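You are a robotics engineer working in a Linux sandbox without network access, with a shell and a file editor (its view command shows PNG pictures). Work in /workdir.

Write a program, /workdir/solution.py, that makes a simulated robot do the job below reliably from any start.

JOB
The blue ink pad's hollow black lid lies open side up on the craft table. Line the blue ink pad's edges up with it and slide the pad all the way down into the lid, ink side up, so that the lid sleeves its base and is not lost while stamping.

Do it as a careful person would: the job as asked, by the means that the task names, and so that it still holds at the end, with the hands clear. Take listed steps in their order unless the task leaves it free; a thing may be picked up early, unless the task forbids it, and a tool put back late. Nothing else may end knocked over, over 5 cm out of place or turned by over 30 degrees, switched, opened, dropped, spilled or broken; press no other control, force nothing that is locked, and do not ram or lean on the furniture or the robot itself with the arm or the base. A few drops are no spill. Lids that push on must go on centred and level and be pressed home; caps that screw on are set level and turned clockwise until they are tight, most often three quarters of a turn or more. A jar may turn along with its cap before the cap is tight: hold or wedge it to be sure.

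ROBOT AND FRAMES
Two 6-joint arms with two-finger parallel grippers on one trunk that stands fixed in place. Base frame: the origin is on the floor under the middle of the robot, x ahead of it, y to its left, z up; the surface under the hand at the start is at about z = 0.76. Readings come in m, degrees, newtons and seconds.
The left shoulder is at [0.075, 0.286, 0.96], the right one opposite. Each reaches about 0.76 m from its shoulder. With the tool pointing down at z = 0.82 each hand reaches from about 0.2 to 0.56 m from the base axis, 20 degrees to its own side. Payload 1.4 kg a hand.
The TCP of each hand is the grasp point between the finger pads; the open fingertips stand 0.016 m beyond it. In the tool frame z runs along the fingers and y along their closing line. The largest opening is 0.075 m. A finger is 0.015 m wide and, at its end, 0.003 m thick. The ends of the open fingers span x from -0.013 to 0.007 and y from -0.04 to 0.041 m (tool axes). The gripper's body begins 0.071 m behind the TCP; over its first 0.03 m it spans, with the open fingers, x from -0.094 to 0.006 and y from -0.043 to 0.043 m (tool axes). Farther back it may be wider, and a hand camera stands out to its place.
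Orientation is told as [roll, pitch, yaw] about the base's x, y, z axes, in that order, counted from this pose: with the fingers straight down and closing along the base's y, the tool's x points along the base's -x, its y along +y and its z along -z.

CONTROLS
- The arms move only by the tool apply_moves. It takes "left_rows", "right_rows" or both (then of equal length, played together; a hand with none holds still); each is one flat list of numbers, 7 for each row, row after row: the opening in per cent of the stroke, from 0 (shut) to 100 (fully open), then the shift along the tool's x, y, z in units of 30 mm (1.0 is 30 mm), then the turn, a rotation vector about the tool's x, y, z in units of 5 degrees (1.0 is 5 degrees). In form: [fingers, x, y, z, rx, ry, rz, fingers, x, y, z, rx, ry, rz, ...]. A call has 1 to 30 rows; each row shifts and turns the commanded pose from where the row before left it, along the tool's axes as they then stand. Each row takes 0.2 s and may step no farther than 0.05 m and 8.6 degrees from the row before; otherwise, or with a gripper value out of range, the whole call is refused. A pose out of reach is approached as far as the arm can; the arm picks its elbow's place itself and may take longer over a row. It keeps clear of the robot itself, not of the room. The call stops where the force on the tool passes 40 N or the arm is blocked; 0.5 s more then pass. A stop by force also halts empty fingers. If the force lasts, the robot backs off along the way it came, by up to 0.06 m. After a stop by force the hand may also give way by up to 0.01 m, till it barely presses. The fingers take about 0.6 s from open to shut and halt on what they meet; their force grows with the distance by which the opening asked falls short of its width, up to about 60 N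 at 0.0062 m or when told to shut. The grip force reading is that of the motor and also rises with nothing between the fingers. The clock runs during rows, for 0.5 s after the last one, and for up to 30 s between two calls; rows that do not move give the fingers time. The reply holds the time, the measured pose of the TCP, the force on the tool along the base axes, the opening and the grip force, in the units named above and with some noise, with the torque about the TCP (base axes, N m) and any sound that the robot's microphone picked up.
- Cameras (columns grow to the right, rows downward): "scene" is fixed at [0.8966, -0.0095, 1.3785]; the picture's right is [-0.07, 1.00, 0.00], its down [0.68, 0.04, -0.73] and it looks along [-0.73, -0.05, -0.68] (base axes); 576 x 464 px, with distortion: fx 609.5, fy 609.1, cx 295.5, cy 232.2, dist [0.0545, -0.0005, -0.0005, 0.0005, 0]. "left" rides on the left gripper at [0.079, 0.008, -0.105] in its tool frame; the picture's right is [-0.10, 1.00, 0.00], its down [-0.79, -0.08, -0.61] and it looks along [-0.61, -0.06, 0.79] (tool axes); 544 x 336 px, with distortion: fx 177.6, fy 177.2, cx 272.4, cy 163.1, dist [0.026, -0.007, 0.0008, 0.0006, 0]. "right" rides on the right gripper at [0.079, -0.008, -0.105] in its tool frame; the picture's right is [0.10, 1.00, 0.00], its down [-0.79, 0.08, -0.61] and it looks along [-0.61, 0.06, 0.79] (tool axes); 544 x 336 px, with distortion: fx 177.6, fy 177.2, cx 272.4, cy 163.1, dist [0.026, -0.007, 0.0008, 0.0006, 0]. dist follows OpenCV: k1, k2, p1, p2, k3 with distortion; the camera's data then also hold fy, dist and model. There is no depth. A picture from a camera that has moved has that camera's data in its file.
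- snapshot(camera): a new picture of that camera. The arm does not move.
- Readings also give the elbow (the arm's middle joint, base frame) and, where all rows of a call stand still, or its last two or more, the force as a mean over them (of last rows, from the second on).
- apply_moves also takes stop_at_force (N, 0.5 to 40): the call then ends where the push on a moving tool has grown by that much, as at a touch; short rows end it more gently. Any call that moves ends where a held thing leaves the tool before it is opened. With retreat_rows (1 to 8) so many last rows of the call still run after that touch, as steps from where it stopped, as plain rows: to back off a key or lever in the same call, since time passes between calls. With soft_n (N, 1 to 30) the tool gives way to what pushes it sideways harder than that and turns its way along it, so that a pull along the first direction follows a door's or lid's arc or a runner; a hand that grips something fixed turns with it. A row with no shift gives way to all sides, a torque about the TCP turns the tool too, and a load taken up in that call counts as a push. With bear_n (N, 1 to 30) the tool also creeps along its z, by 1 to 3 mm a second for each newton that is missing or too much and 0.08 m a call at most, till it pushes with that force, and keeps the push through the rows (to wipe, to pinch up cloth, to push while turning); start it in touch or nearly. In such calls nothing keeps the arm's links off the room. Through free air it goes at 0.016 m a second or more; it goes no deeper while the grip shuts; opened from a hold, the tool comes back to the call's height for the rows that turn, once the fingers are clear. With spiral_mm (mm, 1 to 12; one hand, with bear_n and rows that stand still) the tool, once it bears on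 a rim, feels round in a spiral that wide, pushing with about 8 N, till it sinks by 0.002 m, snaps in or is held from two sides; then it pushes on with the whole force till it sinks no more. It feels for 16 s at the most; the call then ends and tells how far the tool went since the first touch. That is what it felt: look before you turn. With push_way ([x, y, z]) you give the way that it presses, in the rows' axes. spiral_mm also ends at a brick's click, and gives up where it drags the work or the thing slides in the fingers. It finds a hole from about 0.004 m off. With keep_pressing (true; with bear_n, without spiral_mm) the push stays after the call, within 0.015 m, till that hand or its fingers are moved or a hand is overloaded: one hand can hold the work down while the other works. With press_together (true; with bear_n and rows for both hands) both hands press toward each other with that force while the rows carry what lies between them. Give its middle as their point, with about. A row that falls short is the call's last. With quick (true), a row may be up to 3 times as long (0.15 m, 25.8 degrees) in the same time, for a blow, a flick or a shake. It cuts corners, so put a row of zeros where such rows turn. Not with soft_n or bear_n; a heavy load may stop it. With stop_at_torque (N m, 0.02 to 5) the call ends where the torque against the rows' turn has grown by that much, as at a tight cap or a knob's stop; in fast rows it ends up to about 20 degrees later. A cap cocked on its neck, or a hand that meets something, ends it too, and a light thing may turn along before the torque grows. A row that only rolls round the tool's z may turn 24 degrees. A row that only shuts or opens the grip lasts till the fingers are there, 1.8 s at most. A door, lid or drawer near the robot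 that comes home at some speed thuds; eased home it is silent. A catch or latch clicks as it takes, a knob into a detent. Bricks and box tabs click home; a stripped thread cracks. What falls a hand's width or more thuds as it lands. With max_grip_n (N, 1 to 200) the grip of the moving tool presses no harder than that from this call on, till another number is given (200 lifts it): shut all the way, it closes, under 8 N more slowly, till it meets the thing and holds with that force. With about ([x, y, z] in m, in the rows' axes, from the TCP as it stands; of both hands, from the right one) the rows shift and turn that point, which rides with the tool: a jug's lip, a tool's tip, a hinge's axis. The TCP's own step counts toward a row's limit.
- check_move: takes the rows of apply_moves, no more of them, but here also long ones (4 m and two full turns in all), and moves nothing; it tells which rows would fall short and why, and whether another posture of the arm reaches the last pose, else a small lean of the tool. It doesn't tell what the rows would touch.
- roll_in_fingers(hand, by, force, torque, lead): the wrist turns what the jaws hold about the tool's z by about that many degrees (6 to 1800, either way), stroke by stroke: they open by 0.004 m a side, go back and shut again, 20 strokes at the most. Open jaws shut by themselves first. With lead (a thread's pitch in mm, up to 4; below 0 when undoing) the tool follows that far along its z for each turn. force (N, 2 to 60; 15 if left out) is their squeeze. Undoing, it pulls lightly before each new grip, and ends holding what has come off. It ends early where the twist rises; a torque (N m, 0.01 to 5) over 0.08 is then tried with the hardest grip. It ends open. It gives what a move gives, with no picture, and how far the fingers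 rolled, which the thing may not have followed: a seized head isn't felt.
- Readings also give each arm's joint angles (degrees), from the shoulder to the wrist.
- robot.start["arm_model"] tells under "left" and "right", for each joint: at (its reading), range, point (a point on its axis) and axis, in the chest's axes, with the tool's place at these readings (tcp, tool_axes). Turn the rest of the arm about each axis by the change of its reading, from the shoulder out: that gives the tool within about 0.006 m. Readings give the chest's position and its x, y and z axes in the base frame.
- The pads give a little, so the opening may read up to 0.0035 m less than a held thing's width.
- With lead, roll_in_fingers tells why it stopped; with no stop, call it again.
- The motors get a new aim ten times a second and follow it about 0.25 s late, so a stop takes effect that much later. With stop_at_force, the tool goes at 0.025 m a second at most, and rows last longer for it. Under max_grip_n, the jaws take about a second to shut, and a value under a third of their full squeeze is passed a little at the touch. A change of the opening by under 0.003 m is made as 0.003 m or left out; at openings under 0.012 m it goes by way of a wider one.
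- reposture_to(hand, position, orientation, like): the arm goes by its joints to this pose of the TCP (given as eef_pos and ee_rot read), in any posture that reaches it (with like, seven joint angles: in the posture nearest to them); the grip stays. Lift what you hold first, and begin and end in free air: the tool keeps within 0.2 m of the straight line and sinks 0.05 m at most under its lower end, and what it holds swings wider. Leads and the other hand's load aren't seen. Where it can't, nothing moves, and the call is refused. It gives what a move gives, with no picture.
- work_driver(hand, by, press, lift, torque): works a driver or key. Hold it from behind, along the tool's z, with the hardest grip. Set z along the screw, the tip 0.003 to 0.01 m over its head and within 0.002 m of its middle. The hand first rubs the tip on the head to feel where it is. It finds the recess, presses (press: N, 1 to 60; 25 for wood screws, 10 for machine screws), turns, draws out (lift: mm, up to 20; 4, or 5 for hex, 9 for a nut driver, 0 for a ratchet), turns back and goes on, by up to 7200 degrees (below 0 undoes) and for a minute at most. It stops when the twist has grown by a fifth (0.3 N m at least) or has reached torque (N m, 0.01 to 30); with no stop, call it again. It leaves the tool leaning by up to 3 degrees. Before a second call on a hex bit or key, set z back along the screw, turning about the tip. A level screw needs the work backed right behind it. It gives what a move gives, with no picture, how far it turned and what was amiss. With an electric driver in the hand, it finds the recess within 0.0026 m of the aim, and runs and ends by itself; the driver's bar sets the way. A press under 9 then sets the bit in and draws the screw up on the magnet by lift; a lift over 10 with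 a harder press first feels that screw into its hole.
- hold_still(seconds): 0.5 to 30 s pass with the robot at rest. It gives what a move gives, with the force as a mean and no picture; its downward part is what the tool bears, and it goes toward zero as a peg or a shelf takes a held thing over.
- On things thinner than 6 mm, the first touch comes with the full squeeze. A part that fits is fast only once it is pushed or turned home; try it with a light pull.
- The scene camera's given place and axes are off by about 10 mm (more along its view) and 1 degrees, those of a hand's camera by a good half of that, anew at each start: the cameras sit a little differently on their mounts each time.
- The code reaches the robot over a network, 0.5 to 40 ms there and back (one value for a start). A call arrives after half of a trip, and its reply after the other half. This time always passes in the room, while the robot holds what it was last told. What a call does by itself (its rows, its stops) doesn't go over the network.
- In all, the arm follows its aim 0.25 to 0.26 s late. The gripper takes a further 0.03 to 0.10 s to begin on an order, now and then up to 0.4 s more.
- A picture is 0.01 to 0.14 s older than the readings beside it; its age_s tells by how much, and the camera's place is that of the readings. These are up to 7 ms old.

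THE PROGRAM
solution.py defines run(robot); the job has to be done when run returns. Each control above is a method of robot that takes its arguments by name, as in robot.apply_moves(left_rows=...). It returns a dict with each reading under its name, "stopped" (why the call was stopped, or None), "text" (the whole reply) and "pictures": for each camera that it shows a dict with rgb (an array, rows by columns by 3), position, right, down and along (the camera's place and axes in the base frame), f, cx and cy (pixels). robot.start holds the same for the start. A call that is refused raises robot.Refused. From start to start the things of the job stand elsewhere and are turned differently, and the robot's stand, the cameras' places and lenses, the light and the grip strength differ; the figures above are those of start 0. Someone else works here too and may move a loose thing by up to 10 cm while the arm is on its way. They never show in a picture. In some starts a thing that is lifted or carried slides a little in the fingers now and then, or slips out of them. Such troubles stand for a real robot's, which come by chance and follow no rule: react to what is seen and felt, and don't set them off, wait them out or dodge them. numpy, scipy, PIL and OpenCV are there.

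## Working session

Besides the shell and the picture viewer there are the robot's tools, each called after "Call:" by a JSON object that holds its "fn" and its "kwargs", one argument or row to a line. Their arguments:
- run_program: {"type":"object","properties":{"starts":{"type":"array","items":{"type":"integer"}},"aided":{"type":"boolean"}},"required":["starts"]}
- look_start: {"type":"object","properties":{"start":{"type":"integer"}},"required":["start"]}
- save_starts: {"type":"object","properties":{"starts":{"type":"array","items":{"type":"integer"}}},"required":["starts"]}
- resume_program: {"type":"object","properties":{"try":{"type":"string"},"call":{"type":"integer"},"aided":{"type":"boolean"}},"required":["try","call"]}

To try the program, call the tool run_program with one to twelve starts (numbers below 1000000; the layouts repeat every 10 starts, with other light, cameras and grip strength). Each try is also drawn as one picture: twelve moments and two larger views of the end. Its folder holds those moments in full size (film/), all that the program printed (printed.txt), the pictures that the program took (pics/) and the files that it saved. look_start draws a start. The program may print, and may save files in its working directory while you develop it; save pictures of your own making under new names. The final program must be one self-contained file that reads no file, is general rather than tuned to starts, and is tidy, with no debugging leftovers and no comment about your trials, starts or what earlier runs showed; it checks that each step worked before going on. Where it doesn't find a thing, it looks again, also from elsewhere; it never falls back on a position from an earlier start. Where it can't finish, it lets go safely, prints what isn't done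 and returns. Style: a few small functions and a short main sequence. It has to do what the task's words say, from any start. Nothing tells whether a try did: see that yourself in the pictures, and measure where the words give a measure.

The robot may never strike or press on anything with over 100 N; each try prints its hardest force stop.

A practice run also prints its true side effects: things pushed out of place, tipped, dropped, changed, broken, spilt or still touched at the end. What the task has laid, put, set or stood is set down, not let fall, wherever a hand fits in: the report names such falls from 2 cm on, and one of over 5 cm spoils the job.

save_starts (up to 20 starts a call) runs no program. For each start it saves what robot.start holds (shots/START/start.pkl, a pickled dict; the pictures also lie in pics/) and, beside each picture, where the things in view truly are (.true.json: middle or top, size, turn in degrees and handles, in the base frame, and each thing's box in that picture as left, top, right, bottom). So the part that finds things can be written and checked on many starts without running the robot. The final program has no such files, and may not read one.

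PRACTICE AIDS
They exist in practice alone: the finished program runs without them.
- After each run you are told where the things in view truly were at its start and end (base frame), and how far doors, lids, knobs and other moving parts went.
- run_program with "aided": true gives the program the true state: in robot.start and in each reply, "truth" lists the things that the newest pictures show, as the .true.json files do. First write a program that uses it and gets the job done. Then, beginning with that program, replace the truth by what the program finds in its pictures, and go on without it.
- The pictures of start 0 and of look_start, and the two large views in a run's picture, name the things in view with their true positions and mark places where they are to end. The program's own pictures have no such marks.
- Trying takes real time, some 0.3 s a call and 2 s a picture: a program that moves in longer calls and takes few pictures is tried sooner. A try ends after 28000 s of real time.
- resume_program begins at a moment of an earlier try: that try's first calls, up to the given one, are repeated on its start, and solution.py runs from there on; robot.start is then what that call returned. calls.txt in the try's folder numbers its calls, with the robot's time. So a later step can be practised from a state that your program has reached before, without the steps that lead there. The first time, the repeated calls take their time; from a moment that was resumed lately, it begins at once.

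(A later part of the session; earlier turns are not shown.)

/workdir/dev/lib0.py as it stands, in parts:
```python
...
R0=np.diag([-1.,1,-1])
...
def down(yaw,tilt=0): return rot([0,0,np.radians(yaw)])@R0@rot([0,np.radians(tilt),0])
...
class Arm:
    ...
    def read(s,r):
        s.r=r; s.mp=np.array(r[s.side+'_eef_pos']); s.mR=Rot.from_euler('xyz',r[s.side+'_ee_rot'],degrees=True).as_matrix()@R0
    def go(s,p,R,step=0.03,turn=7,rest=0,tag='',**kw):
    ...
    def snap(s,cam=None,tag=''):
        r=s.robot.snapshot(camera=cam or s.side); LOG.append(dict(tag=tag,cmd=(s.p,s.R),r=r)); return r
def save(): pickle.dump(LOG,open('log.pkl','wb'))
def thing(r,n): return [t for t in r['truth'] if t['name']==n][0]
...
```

View /workdir/v.png

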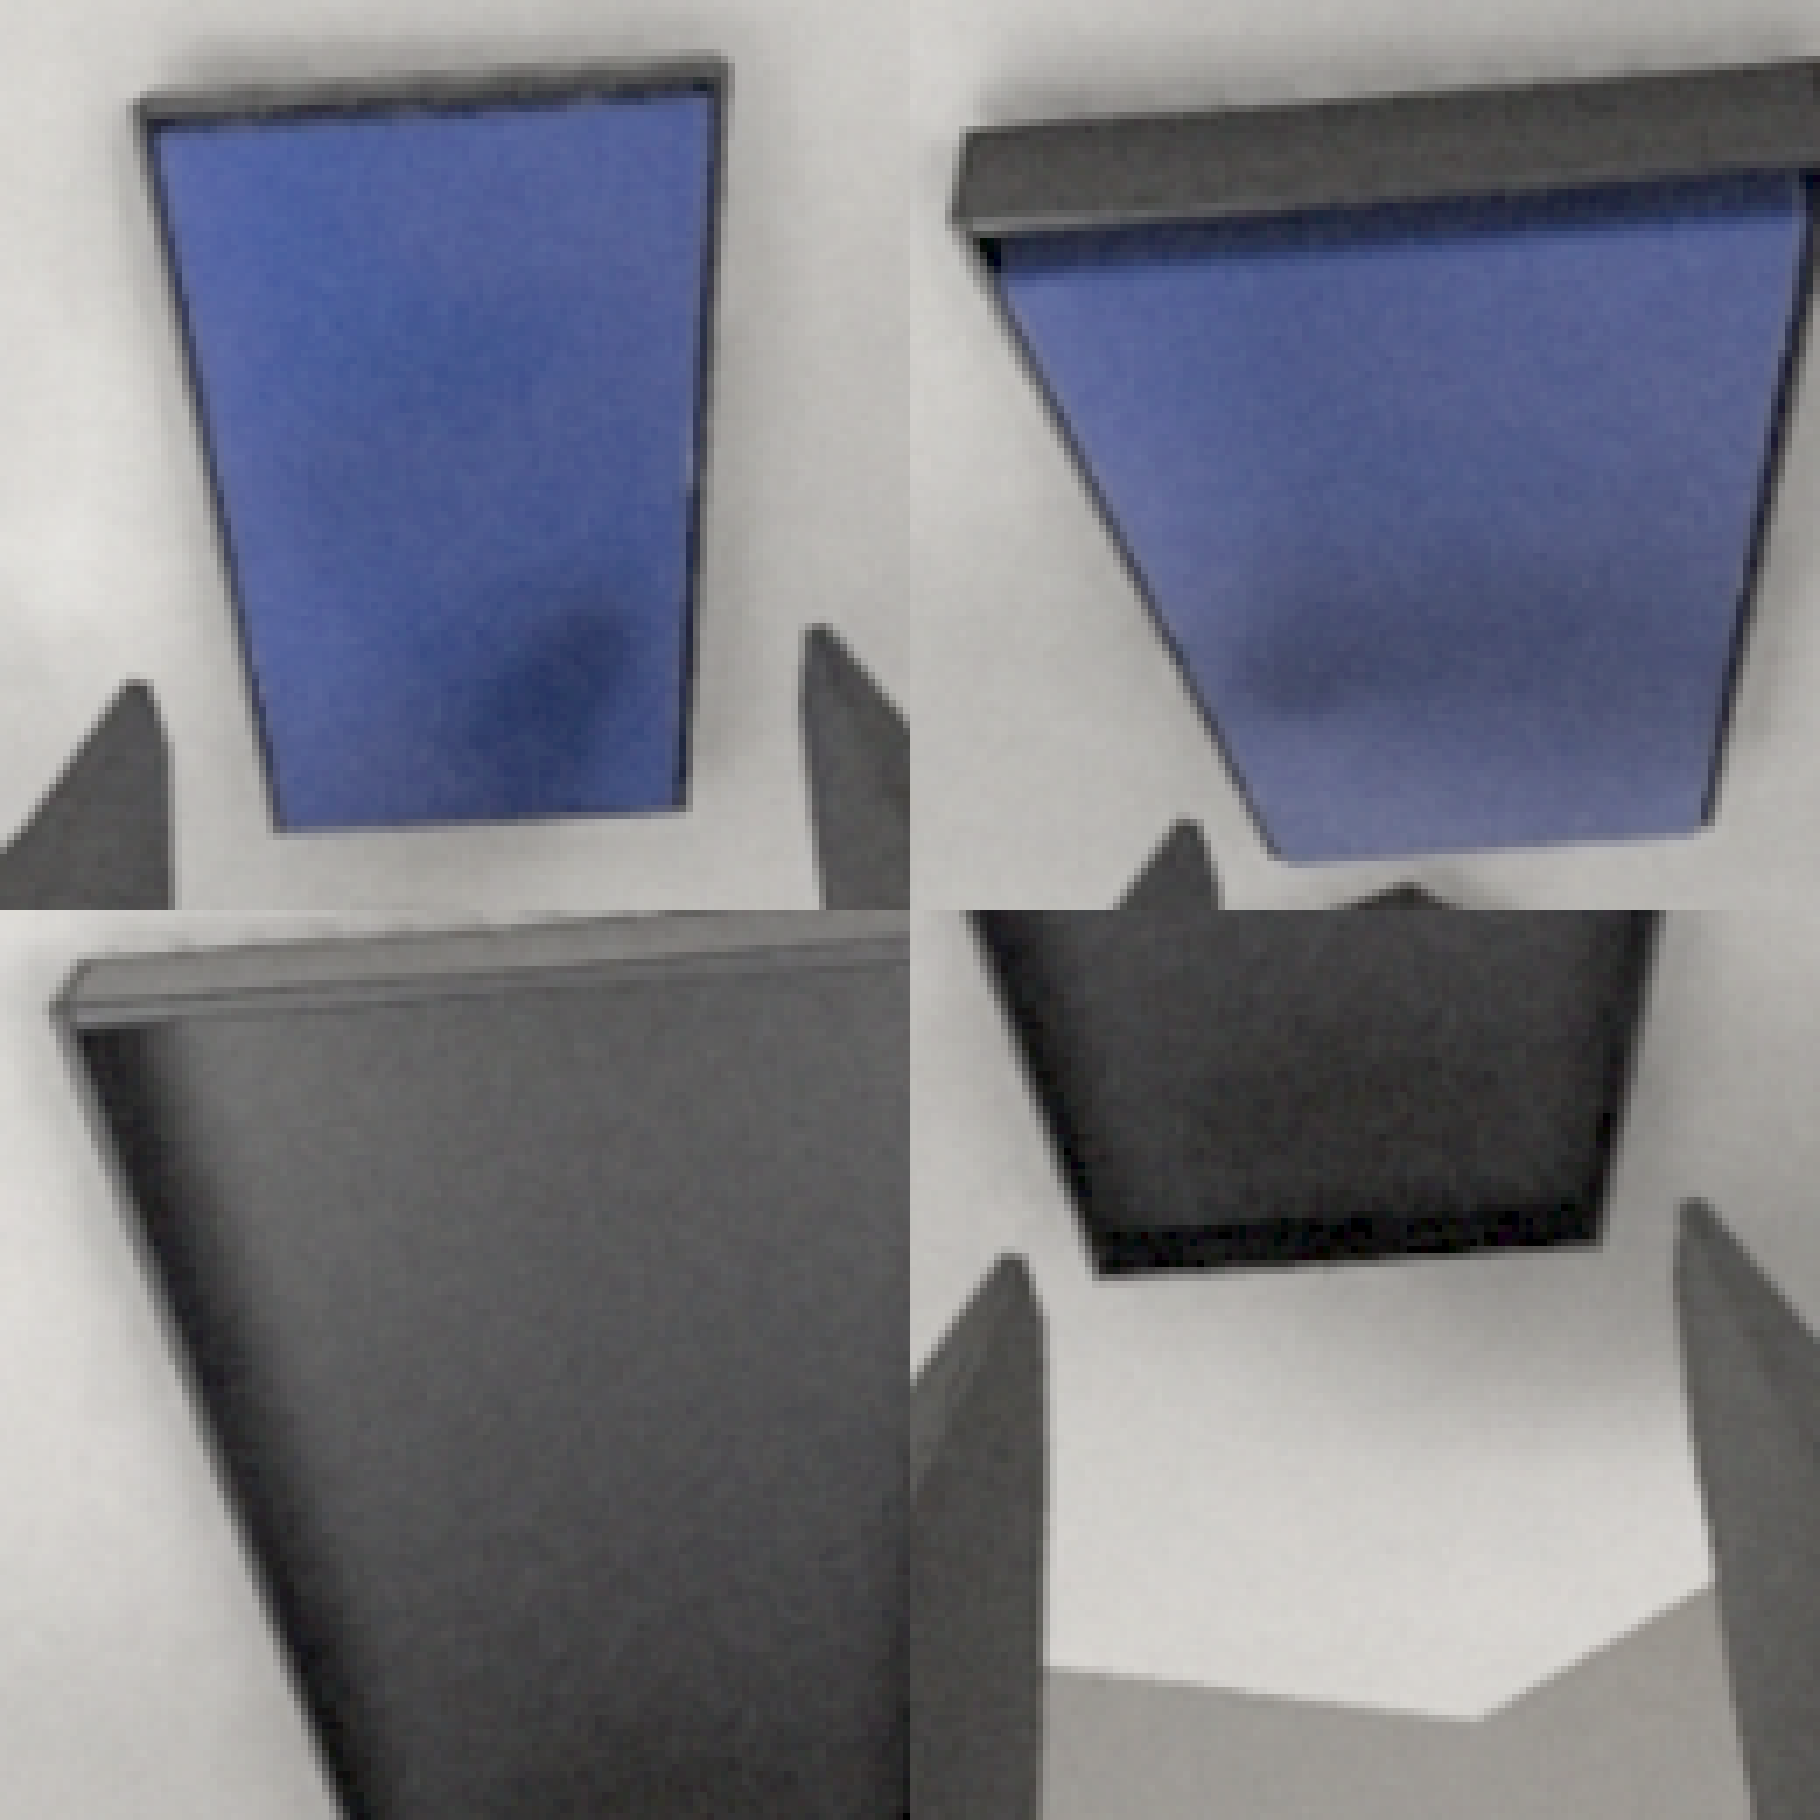

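```bash
cd /workdir/dev; cat > vis.py <<'EOF'
import numpy as np, cv2
from scipy.spatial.transform import Rotation as Rot
from scipy.ndimage import map_coordinates, gaussian_filter
def rot(v): return Rot.from_rotvec(v).as_matrix()
def rvec(R): return Rot.from_matrix(R).as_rotvec()
def pose(R,p):
    T=np.eye(4);T[:3,:3]=R;T[:3,3]=p;return T
inv=np.linalg.inv
def app(T,P): return np.asarray(P)@T[:3,:3].T+T[:3,3]
def step(x): return pose(rot(x[3:]),x[:3])
def diff(A,B):
    D=inv(A)@B;return np.r_[D[:3,3],rvec(D[:3,:3])]
def show(d): return f'{(d[:3]*1000).round(1)} {np.degrees(d[3:]).round(2)}'
class View:
    def __init__(s,pic):
        s.pic=pic;s.rgb=pic['rgb'].astype(np.float32)
        R=np.array([pic['right'],pic['down'],pic['along']]).T
        s.T=pose(Rot.from_matrix(R).as_matrix(),pic['position'])
        s.K=np.array([[pic['f'],0,pic['cx']],[0,pic['fy'],pic['cy']],[0,0,1]]);s.dist=np.array(pic['dist'],float)
        s.grey=0.5*(s.rgb[...,0]+s.rgb[...,1])
        s.blue=s.rgb[...,2]-s.grey
    def project(s,P):
        x,y=P[...,0]/P[...,2],P[...,1]/P[...,2];r2=x*x+y*y;k1,k2,p1,p2,k3=s.dist
        k=1+r2*(k1+r2*(k2+r2*k3))
        return np.stack([s.K[0,0]*(x*k+2*p1*x*y+p2*(r2+2*x*x))+s.K[0,2],s.K[1,1]*(y*k+p1*(r2+2*y*y)+2*p2*x*y)+s.K[1,2]],-1)
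    def rays(s,uv):
        n=cv2.undistortPoints(np.asarray(uv,float).reshape(-1,1,2),s.K,s.dist).reshape(-1,2)
        return np.c_[n,np.ones(len(n))]
def box(a,b,z0,z1): return np.array([[-a/2,-b/2,z0],[a/2,b/2,z1]])
def outline(bx,eye,top=False,gap=0.0015):
    """points, directions on silhouette edges"""
    P=[];D=[];O=[]
    for k in range(3):
        i,j=(k+1)%3,(k+2)%3
        for si in(0,1):
            for sj in(0,1):
                fi=(eye[i]-bx[si,i])*(2*si-1)>0;fj=(eye[j]-bx[sj,j])*(2*sj-1)>0
                if top:
                    if not((i==2 and si) or (j==2 and sj)):continue
                elif fi==fj: continue
                t=np.arange(bx[0,k]+0.002,bx[1,k]-0.0019,gap)
                p=np.zeros((len(t),3));p[:,k]=t;p[:,i]=bx[si,i];p[:,j]=bx[sj,j]
                P.append(p);D.append(np.tile(np.eye(3)[k],(len(t),1)))
    return np.vstack(P),np.vstack(D)
def hits(bx,eye,P,margin=0.0):
    d=P-eye;d=np.where(abs(d)<1e-9,1e-9,d)
    a=(bx[0]-margin-eye)/d;b=(bx[1]+margin-eye)/d
    return np.minimum(a,b).max(1)<np.maximum(a,b).min(1)
def normals(v,T,P,D,c):
    uv=v.project(app(T,P));t=v.project(app(T,P+1e-4*D))-uv;t/=np.linalg.norm(t,axis=1)[:,None]
    n=np.c_[t[:,1],-t[:,0]];n*=np.sign(((uv-v.project(app(T,c)))*n).sum(1))[:,None]
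    return uv,n
def edges(img,uv,n,reach,sign):
    s=np.arange(-reach-2,reach+2.01,0.25)
    t=np.c_[n[:,1],-n[:,0]]
    prof=0
    for o in(-0.7,0,0.7):
        q=uv[:,None]+s[None,:,None]*n[:,None]+o*t[:,None]
        prof=prof+map_coordinates(img,[q[...,1],q[...,0]],order=1,cval=np.nan)/3
    g=sign*(prof[:,8:]-prof[:,:-8]+prof[:,6:-2]-prof[:,2:-6])/2;ss=s[4:-4]
    ok=~np.isnan(g).any(1);g=np.nan_to_num(g)
    k=np.argmax(g[:,4:-4],1)+4;r=np.arange(len(k))
    w=np.stack([np.maximum(g[r,k+d]-0.6*g[r,k],0) for d in range(-4,5)],1)+1e-9
    off=ss[k]+(w*np.arange(-4,5)).sum(1)/w.sum(1)*0.25
    ok&=(k>4)&(k<g.shape[1]-5)
    return off,np.where(ok,g[r,k],0)
DIM=dict(pa=0.106,pb=0.068,ph=0.010,fa=0.102,fb=0.064,fh=0.014,la=0.111,lb=0.073,lh=0.010)
def model(kind,eye,d=DIM):
    if kind=='lid':
        b=box(d['la'],d['lb'],0,d['lh']);P,D=outline(b,eye);return [('grey',P,D,b.mean(0))]
    b=box(d['pa'],d['pb'],0,d['ph']);f=box(d['fa'],d['fb'],d['ph'],d['fh'])
    P,D=outline(b,eye);k=~hits(f,eye,P,0.0003)
    Pf,Df=outline(f,eye,top=True)
    return [('grey',P[k],D[k],b.mean(0)),('blue',Pf,Df,np.array([0,0,d['fh']]))]
def measure(v,kind,T,reach,d=DIM):
    out=[]
    for ch,P,D,c in model(kind,inv(T)[:3,3],d):
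        uv,n=normals(v,T,P,D,c)
        off,g=edges(getattr(v,ch),uv,n,reach,1 if ch=='grey' else -1)
        k=g>(20 if ch=='grey' else 10)
        out.append((ch,P[k],D[k],n[k],uv[k]+off[k,None]*n[k]))
    return out
def fit(v,kind,T,reaches=(12,8,5,3,2,2),d=DIM):
    for reach in reaches:
        m=measure(v,kind,T,reach,d)
        P,n,q=[np.vstack([x[i] for x in m]) for i in(1,3,4)]
        for it in range(4):
            f=lambda T:((v.project(app(T,P))-q)*n).sum(1)
            r=f(T);J=np.stack([(f(T@step(e*1e-5))-r)/1e-5 for e in np.eye(6)],1)
            c=max(0.3,reach/6);w=1/(1+(r/c)**2)
            H=J.T@(J*w[:,None])+np.diag([1e3]*3+[30]*3)*reach
            T=T@step(-np.linalg.solve(H,J.T@(w*r)))
    return T,np.median(abs(r)),len(r),m
def draw(v,items,s=4):
    im=(255*(v.rgb/255.)**0.6).astype(np.uint8);im=cv2.resize(im,None,fx=s,fy=s,interpolation=cv2.INTER_CUBIC)
    for uv,col in items:
        for u in uv: cv2.circle(im,tuple(((u+0.5)*s-0.5).round().astype(int).tolist()),1,col,-1)
    return im[:,:,::-1]
EOF
cat > t1.py <<'EOF'
from vis import *
import pickle
np.set_printoptions(suppress=True,linewidth=200)
L=pickle.load(open('../runs/003_start6/log.pkl','rb'))
pad=pose(rot([0,0,np.radians(45)]),[0.375,-0.007,0.76]);lid=pose(rot([0,0,np.radians(75)]),[0.495,0.085,0.76])
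prev=None;T0=None;res=[];corr=np.eye(4)
for i,e in enumerate(L):
    pic=e['r']['pictures'].get('left')
    if pic is None: continue
    v=View(pic)
    kind='lid' if pic['position'][0]>0.42 else 'pad'
    W=lid if kind=='lid' else pad
    T,r,n,m=fit(v,kind,corr@inv(v.T)@W)
    corr=T@inv(inv(v.T)@W)
    # camera truth vs reading expressed at the TCP
    from lib0 import R0
    rr=[x for x in L[:i] if 'left_eef_pos' in x['r']][-1]['r']
    Tt=pose(Rot.from_euler('xyz',rr['left_ee_rot'],degrees=True).as_matrix()@R0,rr['left_eef_pos'])
    Ttrue=W@inv(T)@inv(v.T)@Tt
    print(i,e['tag'],kind,round(r,2),n,show(diff(Tt,Ttrue)),rr['left_joint angles'])
    res.append((i,kind,T))
pickle.dump(res,open('t1.pkl','wb'))
EOF
time python3 t1.py
```

```text
4  pad 0.21 405 [-0.7  1.1 -5. ] [-2.11  0.33 -2.72] [38.4, 40.4, 0.0, 70.6, 68.8, 90.0, 83.3]
6  pad 0.25 405 [-2.9  2.8 -4. ] [-2.09  0.23 -2.75] [38.5, 43.9, 0.0, 77.8, 57.8, 90.1, 83.3]
8 j0 pad 0.26 405 [-2.7  2.9 -3.8] [-1.82  0.2  -2.72] [38.6, 43.9, 0.0, 78.2, 57.5, 90.1, 83.5]
10 j0 pad 0.26 405 [-3.2  3.7 -3.4] [-1.26  0.16 -2.79] [38.9, 43.9, 0.0, 78.3, 57.4, 90.0, 83.4]
12 j0 pad 0.23 405 [-3.2  3.6 -3.4] [-1.61  0.18 -2.73] [39.2, 43.9, 0.0, 78.5, 57.3, 90.1, 83.5]
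14 j0 pad 0.25 405 [-3.3  3.5 -3.5] [-1.44  0.2  -2.76] [39.4, 43.9, 0.0, 78.5, 57.3, 90.0, 83.4]
16 j0 pad 0.25 405 [-3.3  4.  -3.4] [-1.09  0.16 -2.75] [39.8, 43.9, 0.0, 78.4, 57.3, 90.0, 83.4]
18 j0 pad 0.25 405 [-2.3  3.6 -3.2] [-1.37  0.25 -2.68] [39.7, 43.9, 0.0, 78.5, 57.3, 90.0, 83.4]
20 j0 pad 0.25 405 [-1.2  3.9 -3. ] [-0.88  0.19 -2.45] [39.5, 43.9, 0.0, 78.5, 57.4, 90.0, 83.3]
22 j0 pad 0.25 405 [-0.7  3.7 -3.2] [-1.1  0.3 -2.4] [39.3, 43.9, 0.0, 78.5, 57.4, 90.0, 83.3]
24 j0 pad 0.26 405 [-0.5  3.6 -3.2] [-1.4   0.21 -2.47] [39.1, 43.9, 0.0, 78.7, 56.9, 90.1, 83.4]
26 j0 pad 0.25 405 [-0.5  2.2 -3.4] [-2.11  0.18 -2.64] [38.7, 43.9, 0.0, 78.7, 57.0, 90.0, 83.4]
28 j0 pad 0.23 405 [-0.1  3.1 -3.4] [-1.53  0.03 -2.45] [38.4, 43.9, 0.0, 78.7, 57.0, 90.0, 83.4]
30 j0 pad 0.25 405 [-0.7  2.9 -3.9] [-1.62  0.17 -2.41] [38.0, 43.9, 0.0, 78.7, 57.0, 90.0, 83.4]
32 j0 pad 0.24 405 [-1.5  2.8 -3.8] [-1.46  0.2  -2.54] [38.2, 43.9, 0.0, 78.7, 57.1, 90.0, 83.4]
34 j0 pad 0.26 405 [-2.9  3.1 -3.6] [-1.46  0.22 -2.66] [38.3, 43.9, 0.0, 78.7, 57.1, 90.0, 83.4]
36 j1 pad 0.27 405 [-2.5  3.1 -3.9] [-1.42  0.26 -2.73] [38.4, 44.0, 0.0, 78.6, 57.2, 90.0, 83.5]
38 j1 pad 0.25 405 [-2.9  3.3 -4. ] [-1.46  0.29 -2.79] [38.4, 44.0, 0.0, 78.7, 57.1, 90.0, 83.5]
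40 j1 pad 0.27 405 [-3.   2.9 -4.1] [-1.52  0.18 -2.72] [38.4, 44.6, 0.0, 78.7, 57.2, 90.0, 83.5]
42 j1 pad 0.27 405 [-2.8  2.7 -4.1] [-1.68  0.24 -2.72] [38.4, 44.7, 0.0, 78.7, 57.2, 90.0, 83.5]
44 j1 pad 0.24 405 [-2.9  3.2 -3.7] [-1.03 -0.   -2.76] [38.4, 45.4, 0.0, 78.4, 57.5, 89.9, 83.4]
46 j1 pad 0.25 405 [-2.8  3.3 -3.6] [-1.23  0.14 -2.75] [38.4, 45.4, 0.0, 78.4, 57.4, 90.0, 83.5]
48 j1 pad 0.26 405 [-3.1  3.1 -3.4] [-1.09  0.22 -2.76] [38.4, 45.4, 0.0, 78.2, 57.7, 90.0, 83.5]
50 j1 pad 0.27 405 [-3.   3.4 -3.2] [-1.25  0.15 -2.66] [38.5, 45.4, 0.0, 78.4, 57.1, 90.0, 83.5]
52 j1 pad 0.27 405 [-2.9  3.4 -3.3] [-0.85  0.16 -2.62] [38.5, 45.4, 0.0, 78.4, 57.3, 90.0, 83.5]
54 j1 pad 0.26 405 [-2.6  3.2 -3.2] [-1.27  0.19 -2.62] [38.4, 45.2, 0.0, 78.4, 57.3, 90.1, 83.6]
56 j1 pad 0.27 405 [-2.2  4.2 -2.2] [-1.34  0.23 -2.57] [38.5, 44.9, 0.0, 78.4, 57.2, 90.0, 83.6]
58 j1 pad 0.27 405 [-2.7  3.  -3. ] [-1.34  0.26 -2.64] [38.5, 44.8, 0.0, 78.4, 57.5, 90.1, 83.6]
60 j1 pad 0.27 405 [-2.4  3.1 -3.1] [-1.99  0.24 -2.75] [38.5, 44.8, 0.0, 78.4, 57.2, 90.1, 83.6]
62 j1 pad 0.27 405 [-2.8  3.4 -3.2] [-1.5   0.29 -2.73] [38.5, 44.8, 0.0, 78.7, 56.9, 90.1, 83.6]
64 j2 pad 0.24 405 [-2.5  3.2 -3.3] [-1.53  0.13 -2.78] [38.6, 44.8, 0.0, 78.8, 57.4, 90.1, 83.6]
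66 j2 pad 0.23 405 [-2.5  3.4 -2.9] [-1.49  0.21 -2.79] [38.5, 44.8, 0.0, 79.0, 57.2, 90.1, 83.6]
68 j2 pad 0.27 405 [-2.4  3.3 -3.2] [-1.25  0.29 -2.66] [38.5, 44.7, 0.0, 79.4, 57.3, 90.1, 83.6]
70 j2 pad 0.25 396 [-2.6  2.5 -3.5] [-1.73  0.14 -2.76] [38.6, 44.7, 0.0, 79.7, 57.3, 90.1, 83.6]
72 j2 pad 0.22 382 [-1.9  3.8 -3.1] [-1.09  0.3  -2.57] [38.5, 44.6, 0.0, 80.2, 57.0, 90.1, 83.6]
74 j2 pad 0.24 382 [-2.2  3.3 -3.4] [-0.95  0.27 -2.55] [38.5, 44.7, 0.0, 80.1, 57.2, 90.1, 83.6]
76 j2 pad 0.24 405 [-2.1  3.1 -3.1] [-1.6   0.16 -2.65] [38.5, 44.7, 0.0, 79.5, 57.4, 90.0, 83.6]
78 j2 pad 0.23 405 [-2.   2.6 -3.3] [-1.68  0.08 -2.71] [38.5, 44.7, 0.0, 79.4, 57.4, 90.1, 83.6]
80 j2 pad 0.25 405 [-1.9  3.5 -3.2] [-1.24  0.22 -2.55] [38.4, 44.6, 0.0, 79.1, 56.9, 90.0, 83.6]
82 j2 pad 0.28 405 [-1.9  2.6 -3.3] [-1.75  0.2  -2.6 ] [38.4, 44.7, 0.0, 78.6, 57.3, 90.1, 83.6]
84 j2 pad 0.26 405 [-1.9  2.6 -3.5] [-2.19  0.21 -2.78] [38.5, 44.6, 0.0, 78.4, 57.3, 90.1, 83.6]
86 j2 pad 0.25 405 [-2.4  3.8 -3.5] [-0.87  0.28 -2.55] [38.5, 44.7, 0.0, 77.6, 57.5, 90.1, 83.6]
88 j2 pad 0.27 405 [-2.2  3.1 -3.4] [-1.54  0.29 -2.63] [38.5, 44.6, 0.0, 77.8, 57.3, 90.1, 83.6]
90 j2 pad 0.3 405 [-2.3  2.1 -3.5] [-1.53  0.28 -2.65] [38.5, 44.7, 0.0, 78.8, 57.3, 90.1, 83.6]
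92 j3 pad 0.26 405 [-2.4  3.3 -3.5] [-1.61  0.23 -2.71] [38.5, 44.6, 0.0, 78.8, 57.2, 90.1, 83.6]
94 j3 pad 0.24 405 [-2.9  2.9 -3.6] [-1.22  0.27 -2.68] [38.6, 44.7, 0.0, 78.7, 57.8, 90.1, 83.6]
96 j3 pad 0.22 405 [-2.2  3.5 -3.2] [-1.23  0.25 -2.58] [38.5, 44.6, 0.0, 78.8, 57.8, 90.1, 83.6]
98 j3 pad 0.24 405 [-2.   3.  -3.3] [-1.66  0.27 -2.62] [38.5, 44.6, 0.0, 78.6, 58.3, 90.1, 83.6]
100 j3 pad 0.24 405 [-2.2  2.6 -3.4] [-1.36  0.25 -2.72] [38.5, 44.6, 0.0, 78.6, 58.7, 90.1, 83.6]
102 j3 pad 0.23 405 [-2.1  3.  -3.2] [-1.38  0.25 -2.75] [38.5, 44.6, 0.0, 78.6, 58.6, 90.0, 83.6]
104 j3 pad 0.25 405 [-2.3  3.2 -3.3] [-1.98  0.25 -2.78] [38.5, 44.6, 0.0, 78.2, 58.1, 90.0, 83.6]
106 j3 pad 0.23 405 [-1.3  2.8 -3.5] [-2.26  0.15 -2.71] [38.4, 44.6, 0.0, 78.3, 58.0, 90.1, 83.6]
108 j3 pad 0.26 405 [-2.5  2.4 -3.5] [-2.03  0.19 -2.81] [38.5, 44.7, 0.0, 78.3, 57.9, 90.1, 83.6]
110 j3 pad 0.28 405 [-2.3  2.9 -3.5] [-1.64  0.21 -2.64] [38.5, 44.7, 0.0, 78.3, 57.7, 90.1, 83.6]
112 j3 pad 0.28 405 [-2.3  3.2 -3.5] [-1.94  0.2  -2.75] [38.5, 44.6, 0.0, 78.3, 57.5, 90.1, 83.6]
114 j3 pad 0.25 405 [-1.7  2.5 -3.3] [-2.21  0.19 -2.7 ] [38.5, 44.6, 0.0, 78.2, 57.3, 90.1, 83.6]
116 j3 pad 0.27 405 [-2.4  2.6 -3.4] [-2.22  0.15 -2.77] [38.5, 44.6, 0.0, 78.4, 57.0, 90.1, 83.6]
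118 j3 pad 0.29 405 [-2.4  2.3 -3.5] [-2.05  0.21 -2.74] [38.5, 44.6, 0.0, 78.6, 57.2, 90.1, 83.6]
120 j4 pad 0.27 405 [-1.8  2.4 -3.5] [-2.1   0.2  -2.74] [38.4, 44.6, 0.0, 78.6, 57.1, 90.1, 83.6]
122 j4 pad 0.27 405 [-1.9  2.9 -3.4] [-1.68  0.31 -2.71] [38.5, 44.6, 0.0, 78.6, 57.1, 90.2, 83.6]
124 j4 pad 0.26 405 [-2.3  3.  -3.6] [-1.29  0.32 -2.57] [38.5, 44.6, 0.0, 78.4, 57.5, 90.7, 83.6]
126 j4 pad 0.28 405 [-0.9  3.2 -3.4] [-1.42  0.33 -2.45] [38.3, 44.6, 0.0, 78.4, 57.5, 90.7, 83.6]
128 j4 pad 0.28 405 [-2.4  3.  -3.5] [-1.17  0.37 -2.66] [38.5, 44.7, 0.0, 78.4, 57.6, 91.3, 83.6]
130 j4 pad 0.29 405 [-2.   3.7 -3. ] [-1.21  0.25 -2.59] [38.5, 44.6, 0.0, 78.5, 57.2, 91.2, 83.6]
132 j4 pad 0.24 405 [-2.3  3.3 -3.1] [-1.08  0.14 -2.59] [38.5, 44.6, 0.0, 78.4, 57.3, 91.0, 83.6]
134 j4 pad 0.26 405 [-2.   3.3 -2.9] [-1.39  0.19 -2.61] [38.5, 44.6, 0.0, 78.5, 57.2, 90.9, 83.6]
136 j4 pad 0.26 405 [-2.6  3.3 -3.1] [-1.33  0.23 -2.63] [38.6, 44.6, 0.0, 78.5, 57.3, 91.0, 83.6]
138 j4 pad 0.28 405 [-2.1  2.5 -3.4] [-2.    0.23 -2.67] [38.5, 44.6, 0.0, 78.5, 57.3, 90.2, 83.6]
140 j4 pad 0.27 405 [-2.6  2.6 -3.5] [-1.83  0.09 -2.71] [38.6, 44.6, 0.0, 78.3, 57.4, 90.2, 83.6]
142 j4 pad 0.25 405 [-1.7  2.8 -3.1] [-1.97  0.16 -2.77] [38.5, 44.6, 0.0, 78.5, 57.0, 89.7, 83.6]
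144 j4 pad 0.24 405 [-2.7  2.6 -3.7] [-1.91  0.27 -2.83] [38.6, 44.6, 0.0, 78.5, 57.1, 89.8, 83.7]
146 j4 pad 0.23 405 [-1.4  2.7 -3.3] [-1.98  0.21 -2.71] [38.4, 44.6, 0.0, 78.5, 57.1, 89.8, 83.6]
148 j5 pad 0.24 405 [-1.4  2.6 -3.4] [-1.93  0.21 -2.7 ] [38.4, 44.6, 0.0, 78.5, 57.1, 89.8, 83.6]
150 j5 pad 0.24 405 [-2.4  3.2 -3.2] [-1.66  0.27 -2.74] [38.5, 44.6, 0.0, 78.8, 56.8, 89.9, 84.1]
152 j5 pad 0.25 405 [-2.5  3.2 -3.2] [-1.6   0.28 -2.72] [38.5, 44.6, 0.0, 78.8, 56.9, 89.9, 84.1]
154 j5 pad 0.26 405 [-2.2  2.8 -3.5] [-1.6   0.26 -2.66] [38.5, 44.6, 0.0, 78.7, 57.3, 89.8, 84.3]
156 j5 pad 0.25 405 [-2.   3.3 -3.3] [-1.48  0.21 -2.57] [38.5, 44.6, 0.0, 78.8, 57.2, 89.8, 84.5]
158 j5 pad 0.26 405 [-1.9  3.2 -3.4] [-1.46  0.25 -2.55] [38.5, 44.6, 0.0, 78.7, 57.2, 89.8, 84.5]
160 j5 pad 0.26 405 [-2.5  2.7 -3.5] [-1.67  0.27 -2.71] [38.6, 44.6, 0.0, 78.7, 57.3, 90.0, 84.5]
162 j5 pad 0.26 405 [-2.3  3.3 -3.1] [-1.65  0.24 -2.71] [38.5, 44.6, 0.0, 78.7, 57.0, 89.9, 84.2]
164 j5 pad 0.25 405 [-2.3  3.1 -3.2] [-1.66  0.18 -2.71] [38.5, 44.6, 0.0, 78.7, 57.0, 89.9, 84.2]
166 j5 pad 0.27 405 [-2.2  2.9 -3.2] [-1.8   0.2  -2.72] [38.5, 44.6, 0.0, 78.7, 57.0, 90.1, 84.1]
168 j5 pad 0.27 405 [-2.7  3.7 -3.1] [-1.08  0.33 -2.71] [38.6, 44.5, 0.0, 78.7, 57.1, 89.9, 83.4]
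170 j5 pad 0.27 405 [-2.6  3.4 -3.6] [-1.47  0.38 -2.81] [38.6, 44.6, 0.0, 78.7, 57.1, 90.1, 83.2]
172 j5 pad 0.25 405 [-1.   3.8 -2.9] [-1.81  0.19 -2.57] [38.4, 44.5, 0.0, 78.7, 56.8, 90.0, 83.2]
174 j5 pad 0.25 405 [-2.   3.1 -3.2] [-1.46  0.21 -2.58] [38.5, 44.6, 0.0, 78.7, 57.2, 90.0, 83.2]
175  pad 0.25 405 [-2.   2.8 -3.3] [-1.75  0.24 -2.62] [38.5, 44.6, 0.0, 78.7, 57.2, 90.0, 83.2]
177 view pad 0.28 405 [-2.4  3.3 -3.7] [-1.59  0.23 -2.67] [38.6, 44.6, 0.0, 79.0, 55.8, 90.0, 83.2]
179 view pad 0.31 365 [-3.   4.2  0.8] [-1.83  0.35 -2.09] [43.5, 44.8, 0.0, 80.7, 54.0, 109.6, 88.4]
181 view pad 0.23 323 [-2.1  3.8  2.9] [-1.81  1.47 -1.89] [50.0, 46.0, 0.0, 79.8, 56.9, 119.6, 95.6]
183 view pad 0.29 405 [-3.7  4.1  2.5] [-2.11  0.96 -2.1 ] [50.0, 45.9, 0.0, 79.4, 56.8, 110.1, 95.5]
185 view pad 0.07 294 [4.4 7.3 0.2] [ 0.99  1.42 -2.19] [43.4, 37.5, 0.0, 96.5, 29.4, 108.5, 45.7]
187 view pad 0.12 296 [ 9.8  6.7 -3.4] [ 1.58  1.41 -2.38] [44.8, 33.3, 0.0, 101.7, 21.3, 94.0, 9.1]
190 view lid 0.1 248 [-3.2 -0.2 -3.6] [-1.64  1.82 -2.51] [21.3, 53.5, 0.0, 63.8, 62.5, 90.2, 95.6]
192 view lid 0.11 206 [-3.5 -0.4  1.1] [-1.92  1.41 -2.25] [25.6, 56.8, 0.0, 58.7, 67.9, 109.1, 101.0]
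194 view lid 0.08 248 [-2.2 -0.   3.4] [-2.16  1.33 -1.83] [31.3, 63.3, 0.0, 47.5, 77.7, 118.3, 108.4]
196 view lid 0.08 248 [-4.1 -0.4  2.6] [-2.19  1.24 -2.24] [31.5, 63.2, 0.0, 48.9, 74.8, 109.5, 107.8]
198 view pad nan 0 [-4.1 -0.3  2.6] [-2.19  1.24 -2.24] [26.1, 48.0, 0.0, 78.2, 42.0, 111.8, 58.8]
200 view pad 0.15 95 [-7.2 -1.1 14.4] [-1.4  16.1   4.01] [27.5, 43.2, 0.0, 85.5, 28.9, 99.6, 20.9]
numpy/_core/fromnumeric.py:3860: RuntimeWarning: Mean of empty slice.
  return _methods._mean(a, axis=axis, dtype=dtype,
numpy/_core/_methods.py:144: RuntimeWarning: invalid value encountered in scalar divide
  ret = ret.dtype.type(ret / rcount)

real	0m4.107s
user	0m3.968s
sys	0m0.211s
```

```bash
cd /workdir/dev; cat > t2.py <<'EOF'
from vis import *
import pickle
from scipy.optimize import least_squares
np.set_printoptions(suppress=True,linewidth=200)
L=pickle.load(open('../runs/003_start6/log.pkl','rb'))
res={i:(k,T) for i,k,T in pickle.load(open('t1.pkl','rb'))}
lid=pose(rot([0,0,np.radians(75)]),[0.495,0.085,0.76])
for kind,ids,names in(('pad',[4,6,177,179,181,183,185,187],['pb','ph','fa','fb','fh']),('lid',[190,192,194,196,198,200],['lb','lh'])):
    d=dict(DIM);V=[View(L[i]['r']['pictures']['left']) for i in ids]
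    Ts=[res[i][1] if res[i][0]==kind else fit(v,kind,inv(v.T)@lid,(20,12,8,5,3,2))[0] for i,v in zip(ids,V)]
    bias=np.zeros(2)
    for outer in range(4):
        ms=[measure(v,kind,T,2,d) for v,T in zip(V,Ts)]
        def scale(P,ch,dd):
            if kind=='lid': return P*[1,dd['lb']/d['lb'],dd['lh']/d['lh']]
            if ch=='grey': return P*[1,dd['pb']/d['pb'],dd['ph']/d['ph']]
            return P*[dd['fa']/d['fa'],dd['fb']/d['fb'],dd['fh']/d['fh']]
        def f(x):
            dd=dict(d);dd.update({n:d[n]+x[k] for k,n in enumerate(names)});o=[]
            b=x[len(names):len(names)+2]*1000
            for k,(v,T,m) in enumerate(zip(V,Ts,ms)):
                T=T@step(x[len(names)+2+6*k:][:6])
                for ch,P,D,n,q in m: o.append(((v.project(app(T,scale(P,ch,dd)))-q)*n).sum(1)+b[int(ch=='blue')])
            return np.r_[np.concatenate(o),b*0.1]
        r=least_squares(f,np.zeros(len(names)+2+6*len(V)),loss='cauchy',f_scale=0.3,x_scale=1e-3)
        x=r.x;d.update({n:d[n]+x[k] for k,n in enumerate(names)});Ts=[T@step(x[len(names)+2+6*k:][:6]) for k,T in enumerate(Ts)]
        print(kind,{n:round(d[n]*1000,2) for n in names},x[len(names):][:2]*1000,np.median(abs(r.fun)))
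    if kind=='pad':
        ims=[]
        for v,T in zip(V,Ts):
            m=measure(v,kind,T,2,d);s=''
            for ch,P,D,n,q in m:
                e=((q-v.project(app(T,P)))*n).sum(1);key=(P*(1-D)).round(4)
                for u in np.unique(key,axis=0): s+=f' {ch[0]}{(u*1000).round().astype(int).tolist()}:{np.median(e[(key==u).all(1)]):.2f}'
            print(s)
EOF
time python3 t2.py
```

```text
pad {'pb': np.float64(68.09), 'ph': np.float64(10.39), 'fa': np.float64(99.8), 'fb': np.float64(61.98), 'fh': np.float64(13.28)} [0.161571   0.60720388] 0.08184034041405668
pad {'pb': np.float64(68.07), 'ph': np.float64(10.77), 'fa': np.float64(99.59), 'fb': np.float64(62.16), 'fh': np.float64(13.24)} [-0.02947922  0.39446455] 0.09214943739605702
pad {'pb': np.float64(68.05), 'ph': np.float64(10.78), 'fa': np.float64(99.63), 'fb': np.float64(62.18), 'fh': np.float64(13.25)} [-0.02376862  0.38920657] 0.09141075443809138
pad {'pb': np.float64(68.04), 'ph': np.float64(10.77), 'fa': np.float64(99.62), 'fb': np.float64(62.16), 'fh': np.float64(13.24)} [-0.01568786  0.39920625] 0.09248539579874726
 g[-53, -34, 0]:0.02 g[-53, 0, 0]:-0.11 g[-53, 34, 0]:-0.13 g[0, -34, 11]:-0.02 g[0, 34, 11]:0.09 g[53, 0, 11]:0.03 b[-50, 0, 13]:0.47 b[0, -31, 13]:0.44 b[0, 31, 13]:0.28 b[50, 0, 13]:0.31
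 g[-53, -34, 0]:0.00 g[-53, 0, 0]:-0.15 g[-53, 34, 0]:-0.10 g[0, -34, 11]:-0.05 g[0, 34, 11]:-0.02 g[53, 0, 11]:0.00 b[-50, 0, 13]:0.49 b[0, -31, 13]:0.46 b[0, 31, 13]:0.42 b[50, 0, 13]:0.36
 g[-53, -34, 0]:0.00 g[-53, 0, 0]:-0.14 g[-53, 34, 0]:-0.01 g[0, -34, 11]:-0.07 g[0, 34, 11]:-0.03 g[53, 0, 11]:0.03 b[-50, 0, 13]:0.47 b[0, -31, 13]:0.47 b[0, 31, 13]:0.46 b[50, 0, 13]:0.31
 g[-53, -34, 0]:-0.17 g[-53, 0, 0]:0.14 g[-53, 34, 0]:-0.04 g[0, -34, 11]:-0.06 g[0, 34, 11]:-0.01 b[-50, 0, 13]:0.30 b[0, -31, 13]:0.47 b[0, 31, 13]:0.32 b[50, 0, 13]:0.46
 g[-53, -34, 0]:0.01 g[-53, 0, 0]:-0.02 g[-53, 34, 0]:0.13 g[0, -34, 11]:-0.00 g[0, 34, 11]:0.01 b[-50, 0, 13]:0.35 b[0, -31, 13]:0.45 b[0, 31, 13]:0.30 b[50, 0, 13]:0.33
 g[-53, -34, 0]:0.00 g[-53, 0, 0]:-0.09 g[-53, 34, 0]:-0.01 g[0, -34, 11]:-0.03 g[0, 34, 11]:0.02 b[-50, 0, 13]:0.48 b[0, -31, 13]:0.48 b[0, 31, 13]:0.45 b[50, 0, 13]:0.30
 g[-53, -34, 0]:-0.06 g[-53, 0, 0]:0.05 g[0, -34, 11]:0.04 g[0, 34, 0]:0.00 g[53, 0, 11]:-0.55 g[53, 34, 0]:-0.08 b[-50, 0, 13]:0.29 b[0, -31, 13]:0.42 b[0, 31, 13]:0.30 b[50, 0, 13]:0.46
 g[-53, 0, 11]:-0.03 g[-53, 34, 0]:-0.34 g[0, 34, 0]:-0.01 g[53, 0, 11]:-0.03 g[53, 34, 0]:-0.17 b[-50, 0, 13]:0.54 b[0, -31, 13]:0.30 b[0, 31, 13]:0.39 b[50, 0, 13]:0.49
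lid {'lb': np.float64(73.04), 'lh': np.float64(10.4)} [-0.41160161 -0.        ] 0.06389690026418313
lid {'lb': np.float64(73.05), 'lh': np.float64(10.4)} [-0.40722506 -0.        ] 0.06397079945060596
lid {'lb': np.float64(73.05), 'lh': np.float64(10.4)} [-0.40948623  0.        ] 0.0646964054827352
lid {'lb': np.float64(73.05), 'lh': np.float64(10.4)} [-0.4072781  0.       ] 0.06459541179832923
real	0m2.498s
user	0m4.462s
sys	0m0.187s
```

```bash
cd /workdir/dev; sed -i 's/s.grey=0.5\*(s.rgb\[...,0\]+s.rgb\[...,1\])/lin=255*(s.rgb\/255)**GAM;s.grey=0.5*(lin[...,0]+lin[...,1])/; s/s.blue=s.rgb\[...,2\]-s.grey/s.blue=lin[...,2]-s.grey/; s/^inv=np.linalg.inv/inv=np.linalg.inv\nimport os;GAM=float(os.environ.get("GAM",1))/; s/k=g>(20 if ch==.grey. else 10)/k=g>(20 if ch=="grey" else 10)\/GAM**2/' vis.py; sed -i 's/ph=0.010,fa=0.102,fb=0.064,fh=0.014/ph=0.011,fa=0.100,fb=0.062,fh=0.0135/; s/lh=0.010)/lh=0.0104)/' vis.py; for g in 1.5 2.2; do GAM=$g python3 t2.py | sed 's/np.float64//g' | sed -n '4,12p;16p'; done
```

```text
pad {'pb': (67.85), 'ph': (10.54), 'fa': (99.87), 'fb': (61.58), 'fh': (13.53)} [0.10264916 0.12292232] 0.08285749249872418
 g[-53, -34, 0]:0.14 g[-53, 0, 0]:0.01 g[-53, 34, 0]:0.01 g[0, -34, 10]:0.13 g[0, 34, 10]:0.23 g[53, 0, 10]:0.15 b[-50, 0, 14]:0.20 b[0, -31, 14]:0.11 b[0, 31, 14]:0.05 b[50, 0, 14]:0.00
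 g[-53, -34, 0]:0.05 g[-53, 0, 0]:-0.02 g[-53, 34, 0]:-0.02 g[0, -34, 10]:0.08 g[0, 34, 10]:0.10 g[53, 0, 10]:0.00 b[-50, 0, 14]:0.22 b[0, -31, 14]:0.17 b[0, 31, 14]:0.12 b[50, 0, 14]:0.21
 g[-53, -34, 0]:0.05 g[-53, 0, 0]:0.11 g[-53, 34, 0]:0.06 g[0, -34, 10]:0.07 g[0, 34, 10]:0.07 g[53, 0, 10]:0.01 b[-50, 0, 14]:0.18 b[0, -31, 14]:0.17 b[0, 31, 14]:0.15 b[50, 0, 14]:0.26
 g[-53, -34, 0]:-0.17 g[-53, 0, 0]:0.24 g[-53, 34, 0]:-0.01 g[0, -34, 10]:0.05 g[0, 34, 10]:0.05 b[-50, 0, 14]:0.05 b[0, -31, 14]:0.11 b[0, 31, 14]:0.11 b[50, 0, 14]:0.21
 g[-53, -34, 0]:0.03 g[-53, 0, 0]:0.07 g[-53, 34, 0]:0.09 g[0, -34, 10]:0.13 g[0, 34, 10]:0.13 b[-50, 0, 14]:0.23 b[0, -31, 14]:0.08 b[0, 31, 14]:0.06 b[50, 0, 14]:0.16
 g[-53, -34, 0]:0.11 g[-53, 0, 0]:0.08 g[-53, 34, 0]:0.05 g[0, -34, 10]:0.11 g[0, 34, 10]:0.12 b[-50, 0, 14]:0.19 b[0, -31, 14]:0.10 b[0, 31, 14]:0.10 b[50, 0, 14]:0.15
 g[-53, 0, 10]:0.15 g[-53, 34, 0]:0.02 g[0, -34, 10]:-0.13 g[0, 34, 0]:0.11 g[53, 0, 10]:-0.00 g[53, 34, 0]:0.04 b[-50, 0, 14]:0.01 b[0, -31, 14]:0.17 b[0, 31, 14]:0.09 b[50, 0, 14]:0.15
 g[-53, 0, 10]:0.17 g[-53, 34, 0]:0.13 g[0, 34, 0]:0.13 g[53, 0, 10]:0.17 g[53, 34, 0]:0.26 b[-50, 0, 14]:-0.00 b[0, -31, 14]:0.18 b[0, 31, 14]:0.11 b[50, 0, 14]:0.00
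lid {'lb': (72.99), 'lh': (10.36)} [-0.10775889  0.        ] 0.060523374942941924
pad {'pb': (67.6), 'ph': (10.36), 'fa': (99.9), 'fb': (60.98), 'fh': (13.75)} [0.24315635 0.03625689] 0.09317445771361685
 g[-53, -34, 0]:0.26 g[-53, 0, 0]:0.14 g[-53, 34, 0]:0.16 g[0, -34, 10]:0.31 g[0, 34, 10]:0.40 g[53, 0, 10]:0.29 b[-50, 0, 14]:0.10 b[0, -30, 14]:0.04 b[0, 30, 14]:-0.03 b[50, 0, 14]:-0.61
 g[-53, -34, 0]:0.13 g[-53, 0, 0]:0.14 g[-53, 34, 0]:0.09 g[0, -34, 10]:0.25 g[0, 34, 10]:0.26 g[53, 0, 10]:-0.01 b[-50, 0, 14]:0.15 b[0, -30, 14]:0.06 b[0, 30, 14]:0.06 b[50, 0, 14]:0.65
 g[-53, -34, 0]:0.25 g[-53, 0, 0]:0.39 g[-53, 34, 0]:0.23 g[0, -34, 10]:0.16 g[0, 34, 10]:0.15 g[53, 0, 10]:-0.58 b[-50, 0, 14]:-0.00 b[0, -30, 14]:0.01 b[0, 30, 14]:0.02 b[50, 0, 14]:0.20
 g[-53, -34, 0]:-0.10 g[-53, 0, 0]:0.31 g[-53, 34, 0]:0.02 g[0, -34, 10]:0.20 g[0, 34, 10]:0.18 b[-50, 0, 14]:0.00 b[0, -30, 14]:0.03 b[0, 30, 14]:0.06 b[50, 0, 14]:0.11
 g[-53, -34, 0]:0.14 g[-53, 0, 0]:0.18 g[-53, 34, 0]:0.14 g[0, -34, 10]:0.28 g[0, 34, 10]:0.27 b[-50, 0, 14]:0.15 b[0, -30, 14]:-0.03 b[0, 30, 14]:-0.02 b[50, 0, 14]:0.09
 g[-53, -34, 0]:0.21 g[-53, 0, 0]:0.23 g[-53, 34, 0]:0.16 g[0, -34, 10]:0.26 g[0, 34, 10]:0.26 b[-50, 0, 14]:0.08 b[0, -30, 14]:-0.01 b[0, 30, 14]:-0.00 b[50, 0, 14]:0.08
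 g[-53, 0, 10]:0.30 g[-53, 34, 0]:0.22 g[0, -34, 10]:-0.35 g[0, 34, 0]:0.24 g[53, 0, 10]:0.25 g[53, 34, 0]:0.08 b[-50, 0, 14]:-0.05 b[0, -30, 14]:0.08 b[0, 30, 14]:0.04 b[50, 0, 14]:-0.05
 g[-53, 0, 10]:0.34 g[-53, 34, 0]:0.45 g[0, 34, 0]:0.30 g[53, 0, 10]:0.30 g[53, 34, 0]:0.61 b[-50, 0, 14]:-0.38 b[0, -30, 14]:0.13 b[0, 30, 14]:0.01 b[50, 0, 14]:-0.44
lid {'lb': (72.95), 'lh': (10.32)} [ 0.14039656 -0.        ] 0.06912908487292135
```

```bash
cd /workdir; cat dev/lib0.py > solution.py; cat >> solution.py <<'EOF'
def run(robot):
    a=Arm(robot,'left');b=Arm(robot,'right')
    b.go([0.28,-0.42,1.0],down(0),tag='park')
    def th(n): return np.array(thing(a.snap('scene'),n)['centre'])
    pad=th('ink pad');lid=th('ink pad lid')
    a.go(pad+[0,0,0.12],down(45),tag='above')
    a.go(pad+[0,0,0.06],down(45),tag='pad')
    for k in range(5):
        r=robot.hold_still(seconds=0.5);a.read(r);print('hold',((a.mp-a.p)*1000).round(1),r['left_joint angles'],r['left_force'])
    for k in range(5):
        a.go(a.p,a.R,tag='zero');print(a.r['left_joint angles'])
    for k in range(6):
        a.go(a.p+[0.0001*(-1)**k,0,0],a.R,tag='tiny');print(a.r['left_joint angles'])
    for k in range(6):
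        a.go(a.p+[0.0001*(-1)**k,0,0],a.R,tag='tiny+rest',rest=4);print(a.r['left_joint angles'])
    for k in range(10):
        a.go(a.p+[0,0,-0.001],a.R,tag='z-');print(a.r['left_joint angles'])
    for k in range(4):
        a.go(a.p+[0,0,0.01],a.R,tag='up',step=0.002)
        a.go(a.p+[0,0,-0.01],a.R,tag='down',step=0.001)
    c=np.array([0.50,-0.06,0.76])
    a.go(c+[0,0,0.09],down(45))
    for g in (100,70,40,20,100):
        a.grip=g;a.go(a.p,a.R,rest=4,tag='grip');a.snap(tag='fingers')
    c=np.array([0.40,0.075,0.76])
    a.go(c+[0,0,0.09],down(45));a.snap(tag='free')
    save()
EOF
```

```text
(no output)
```

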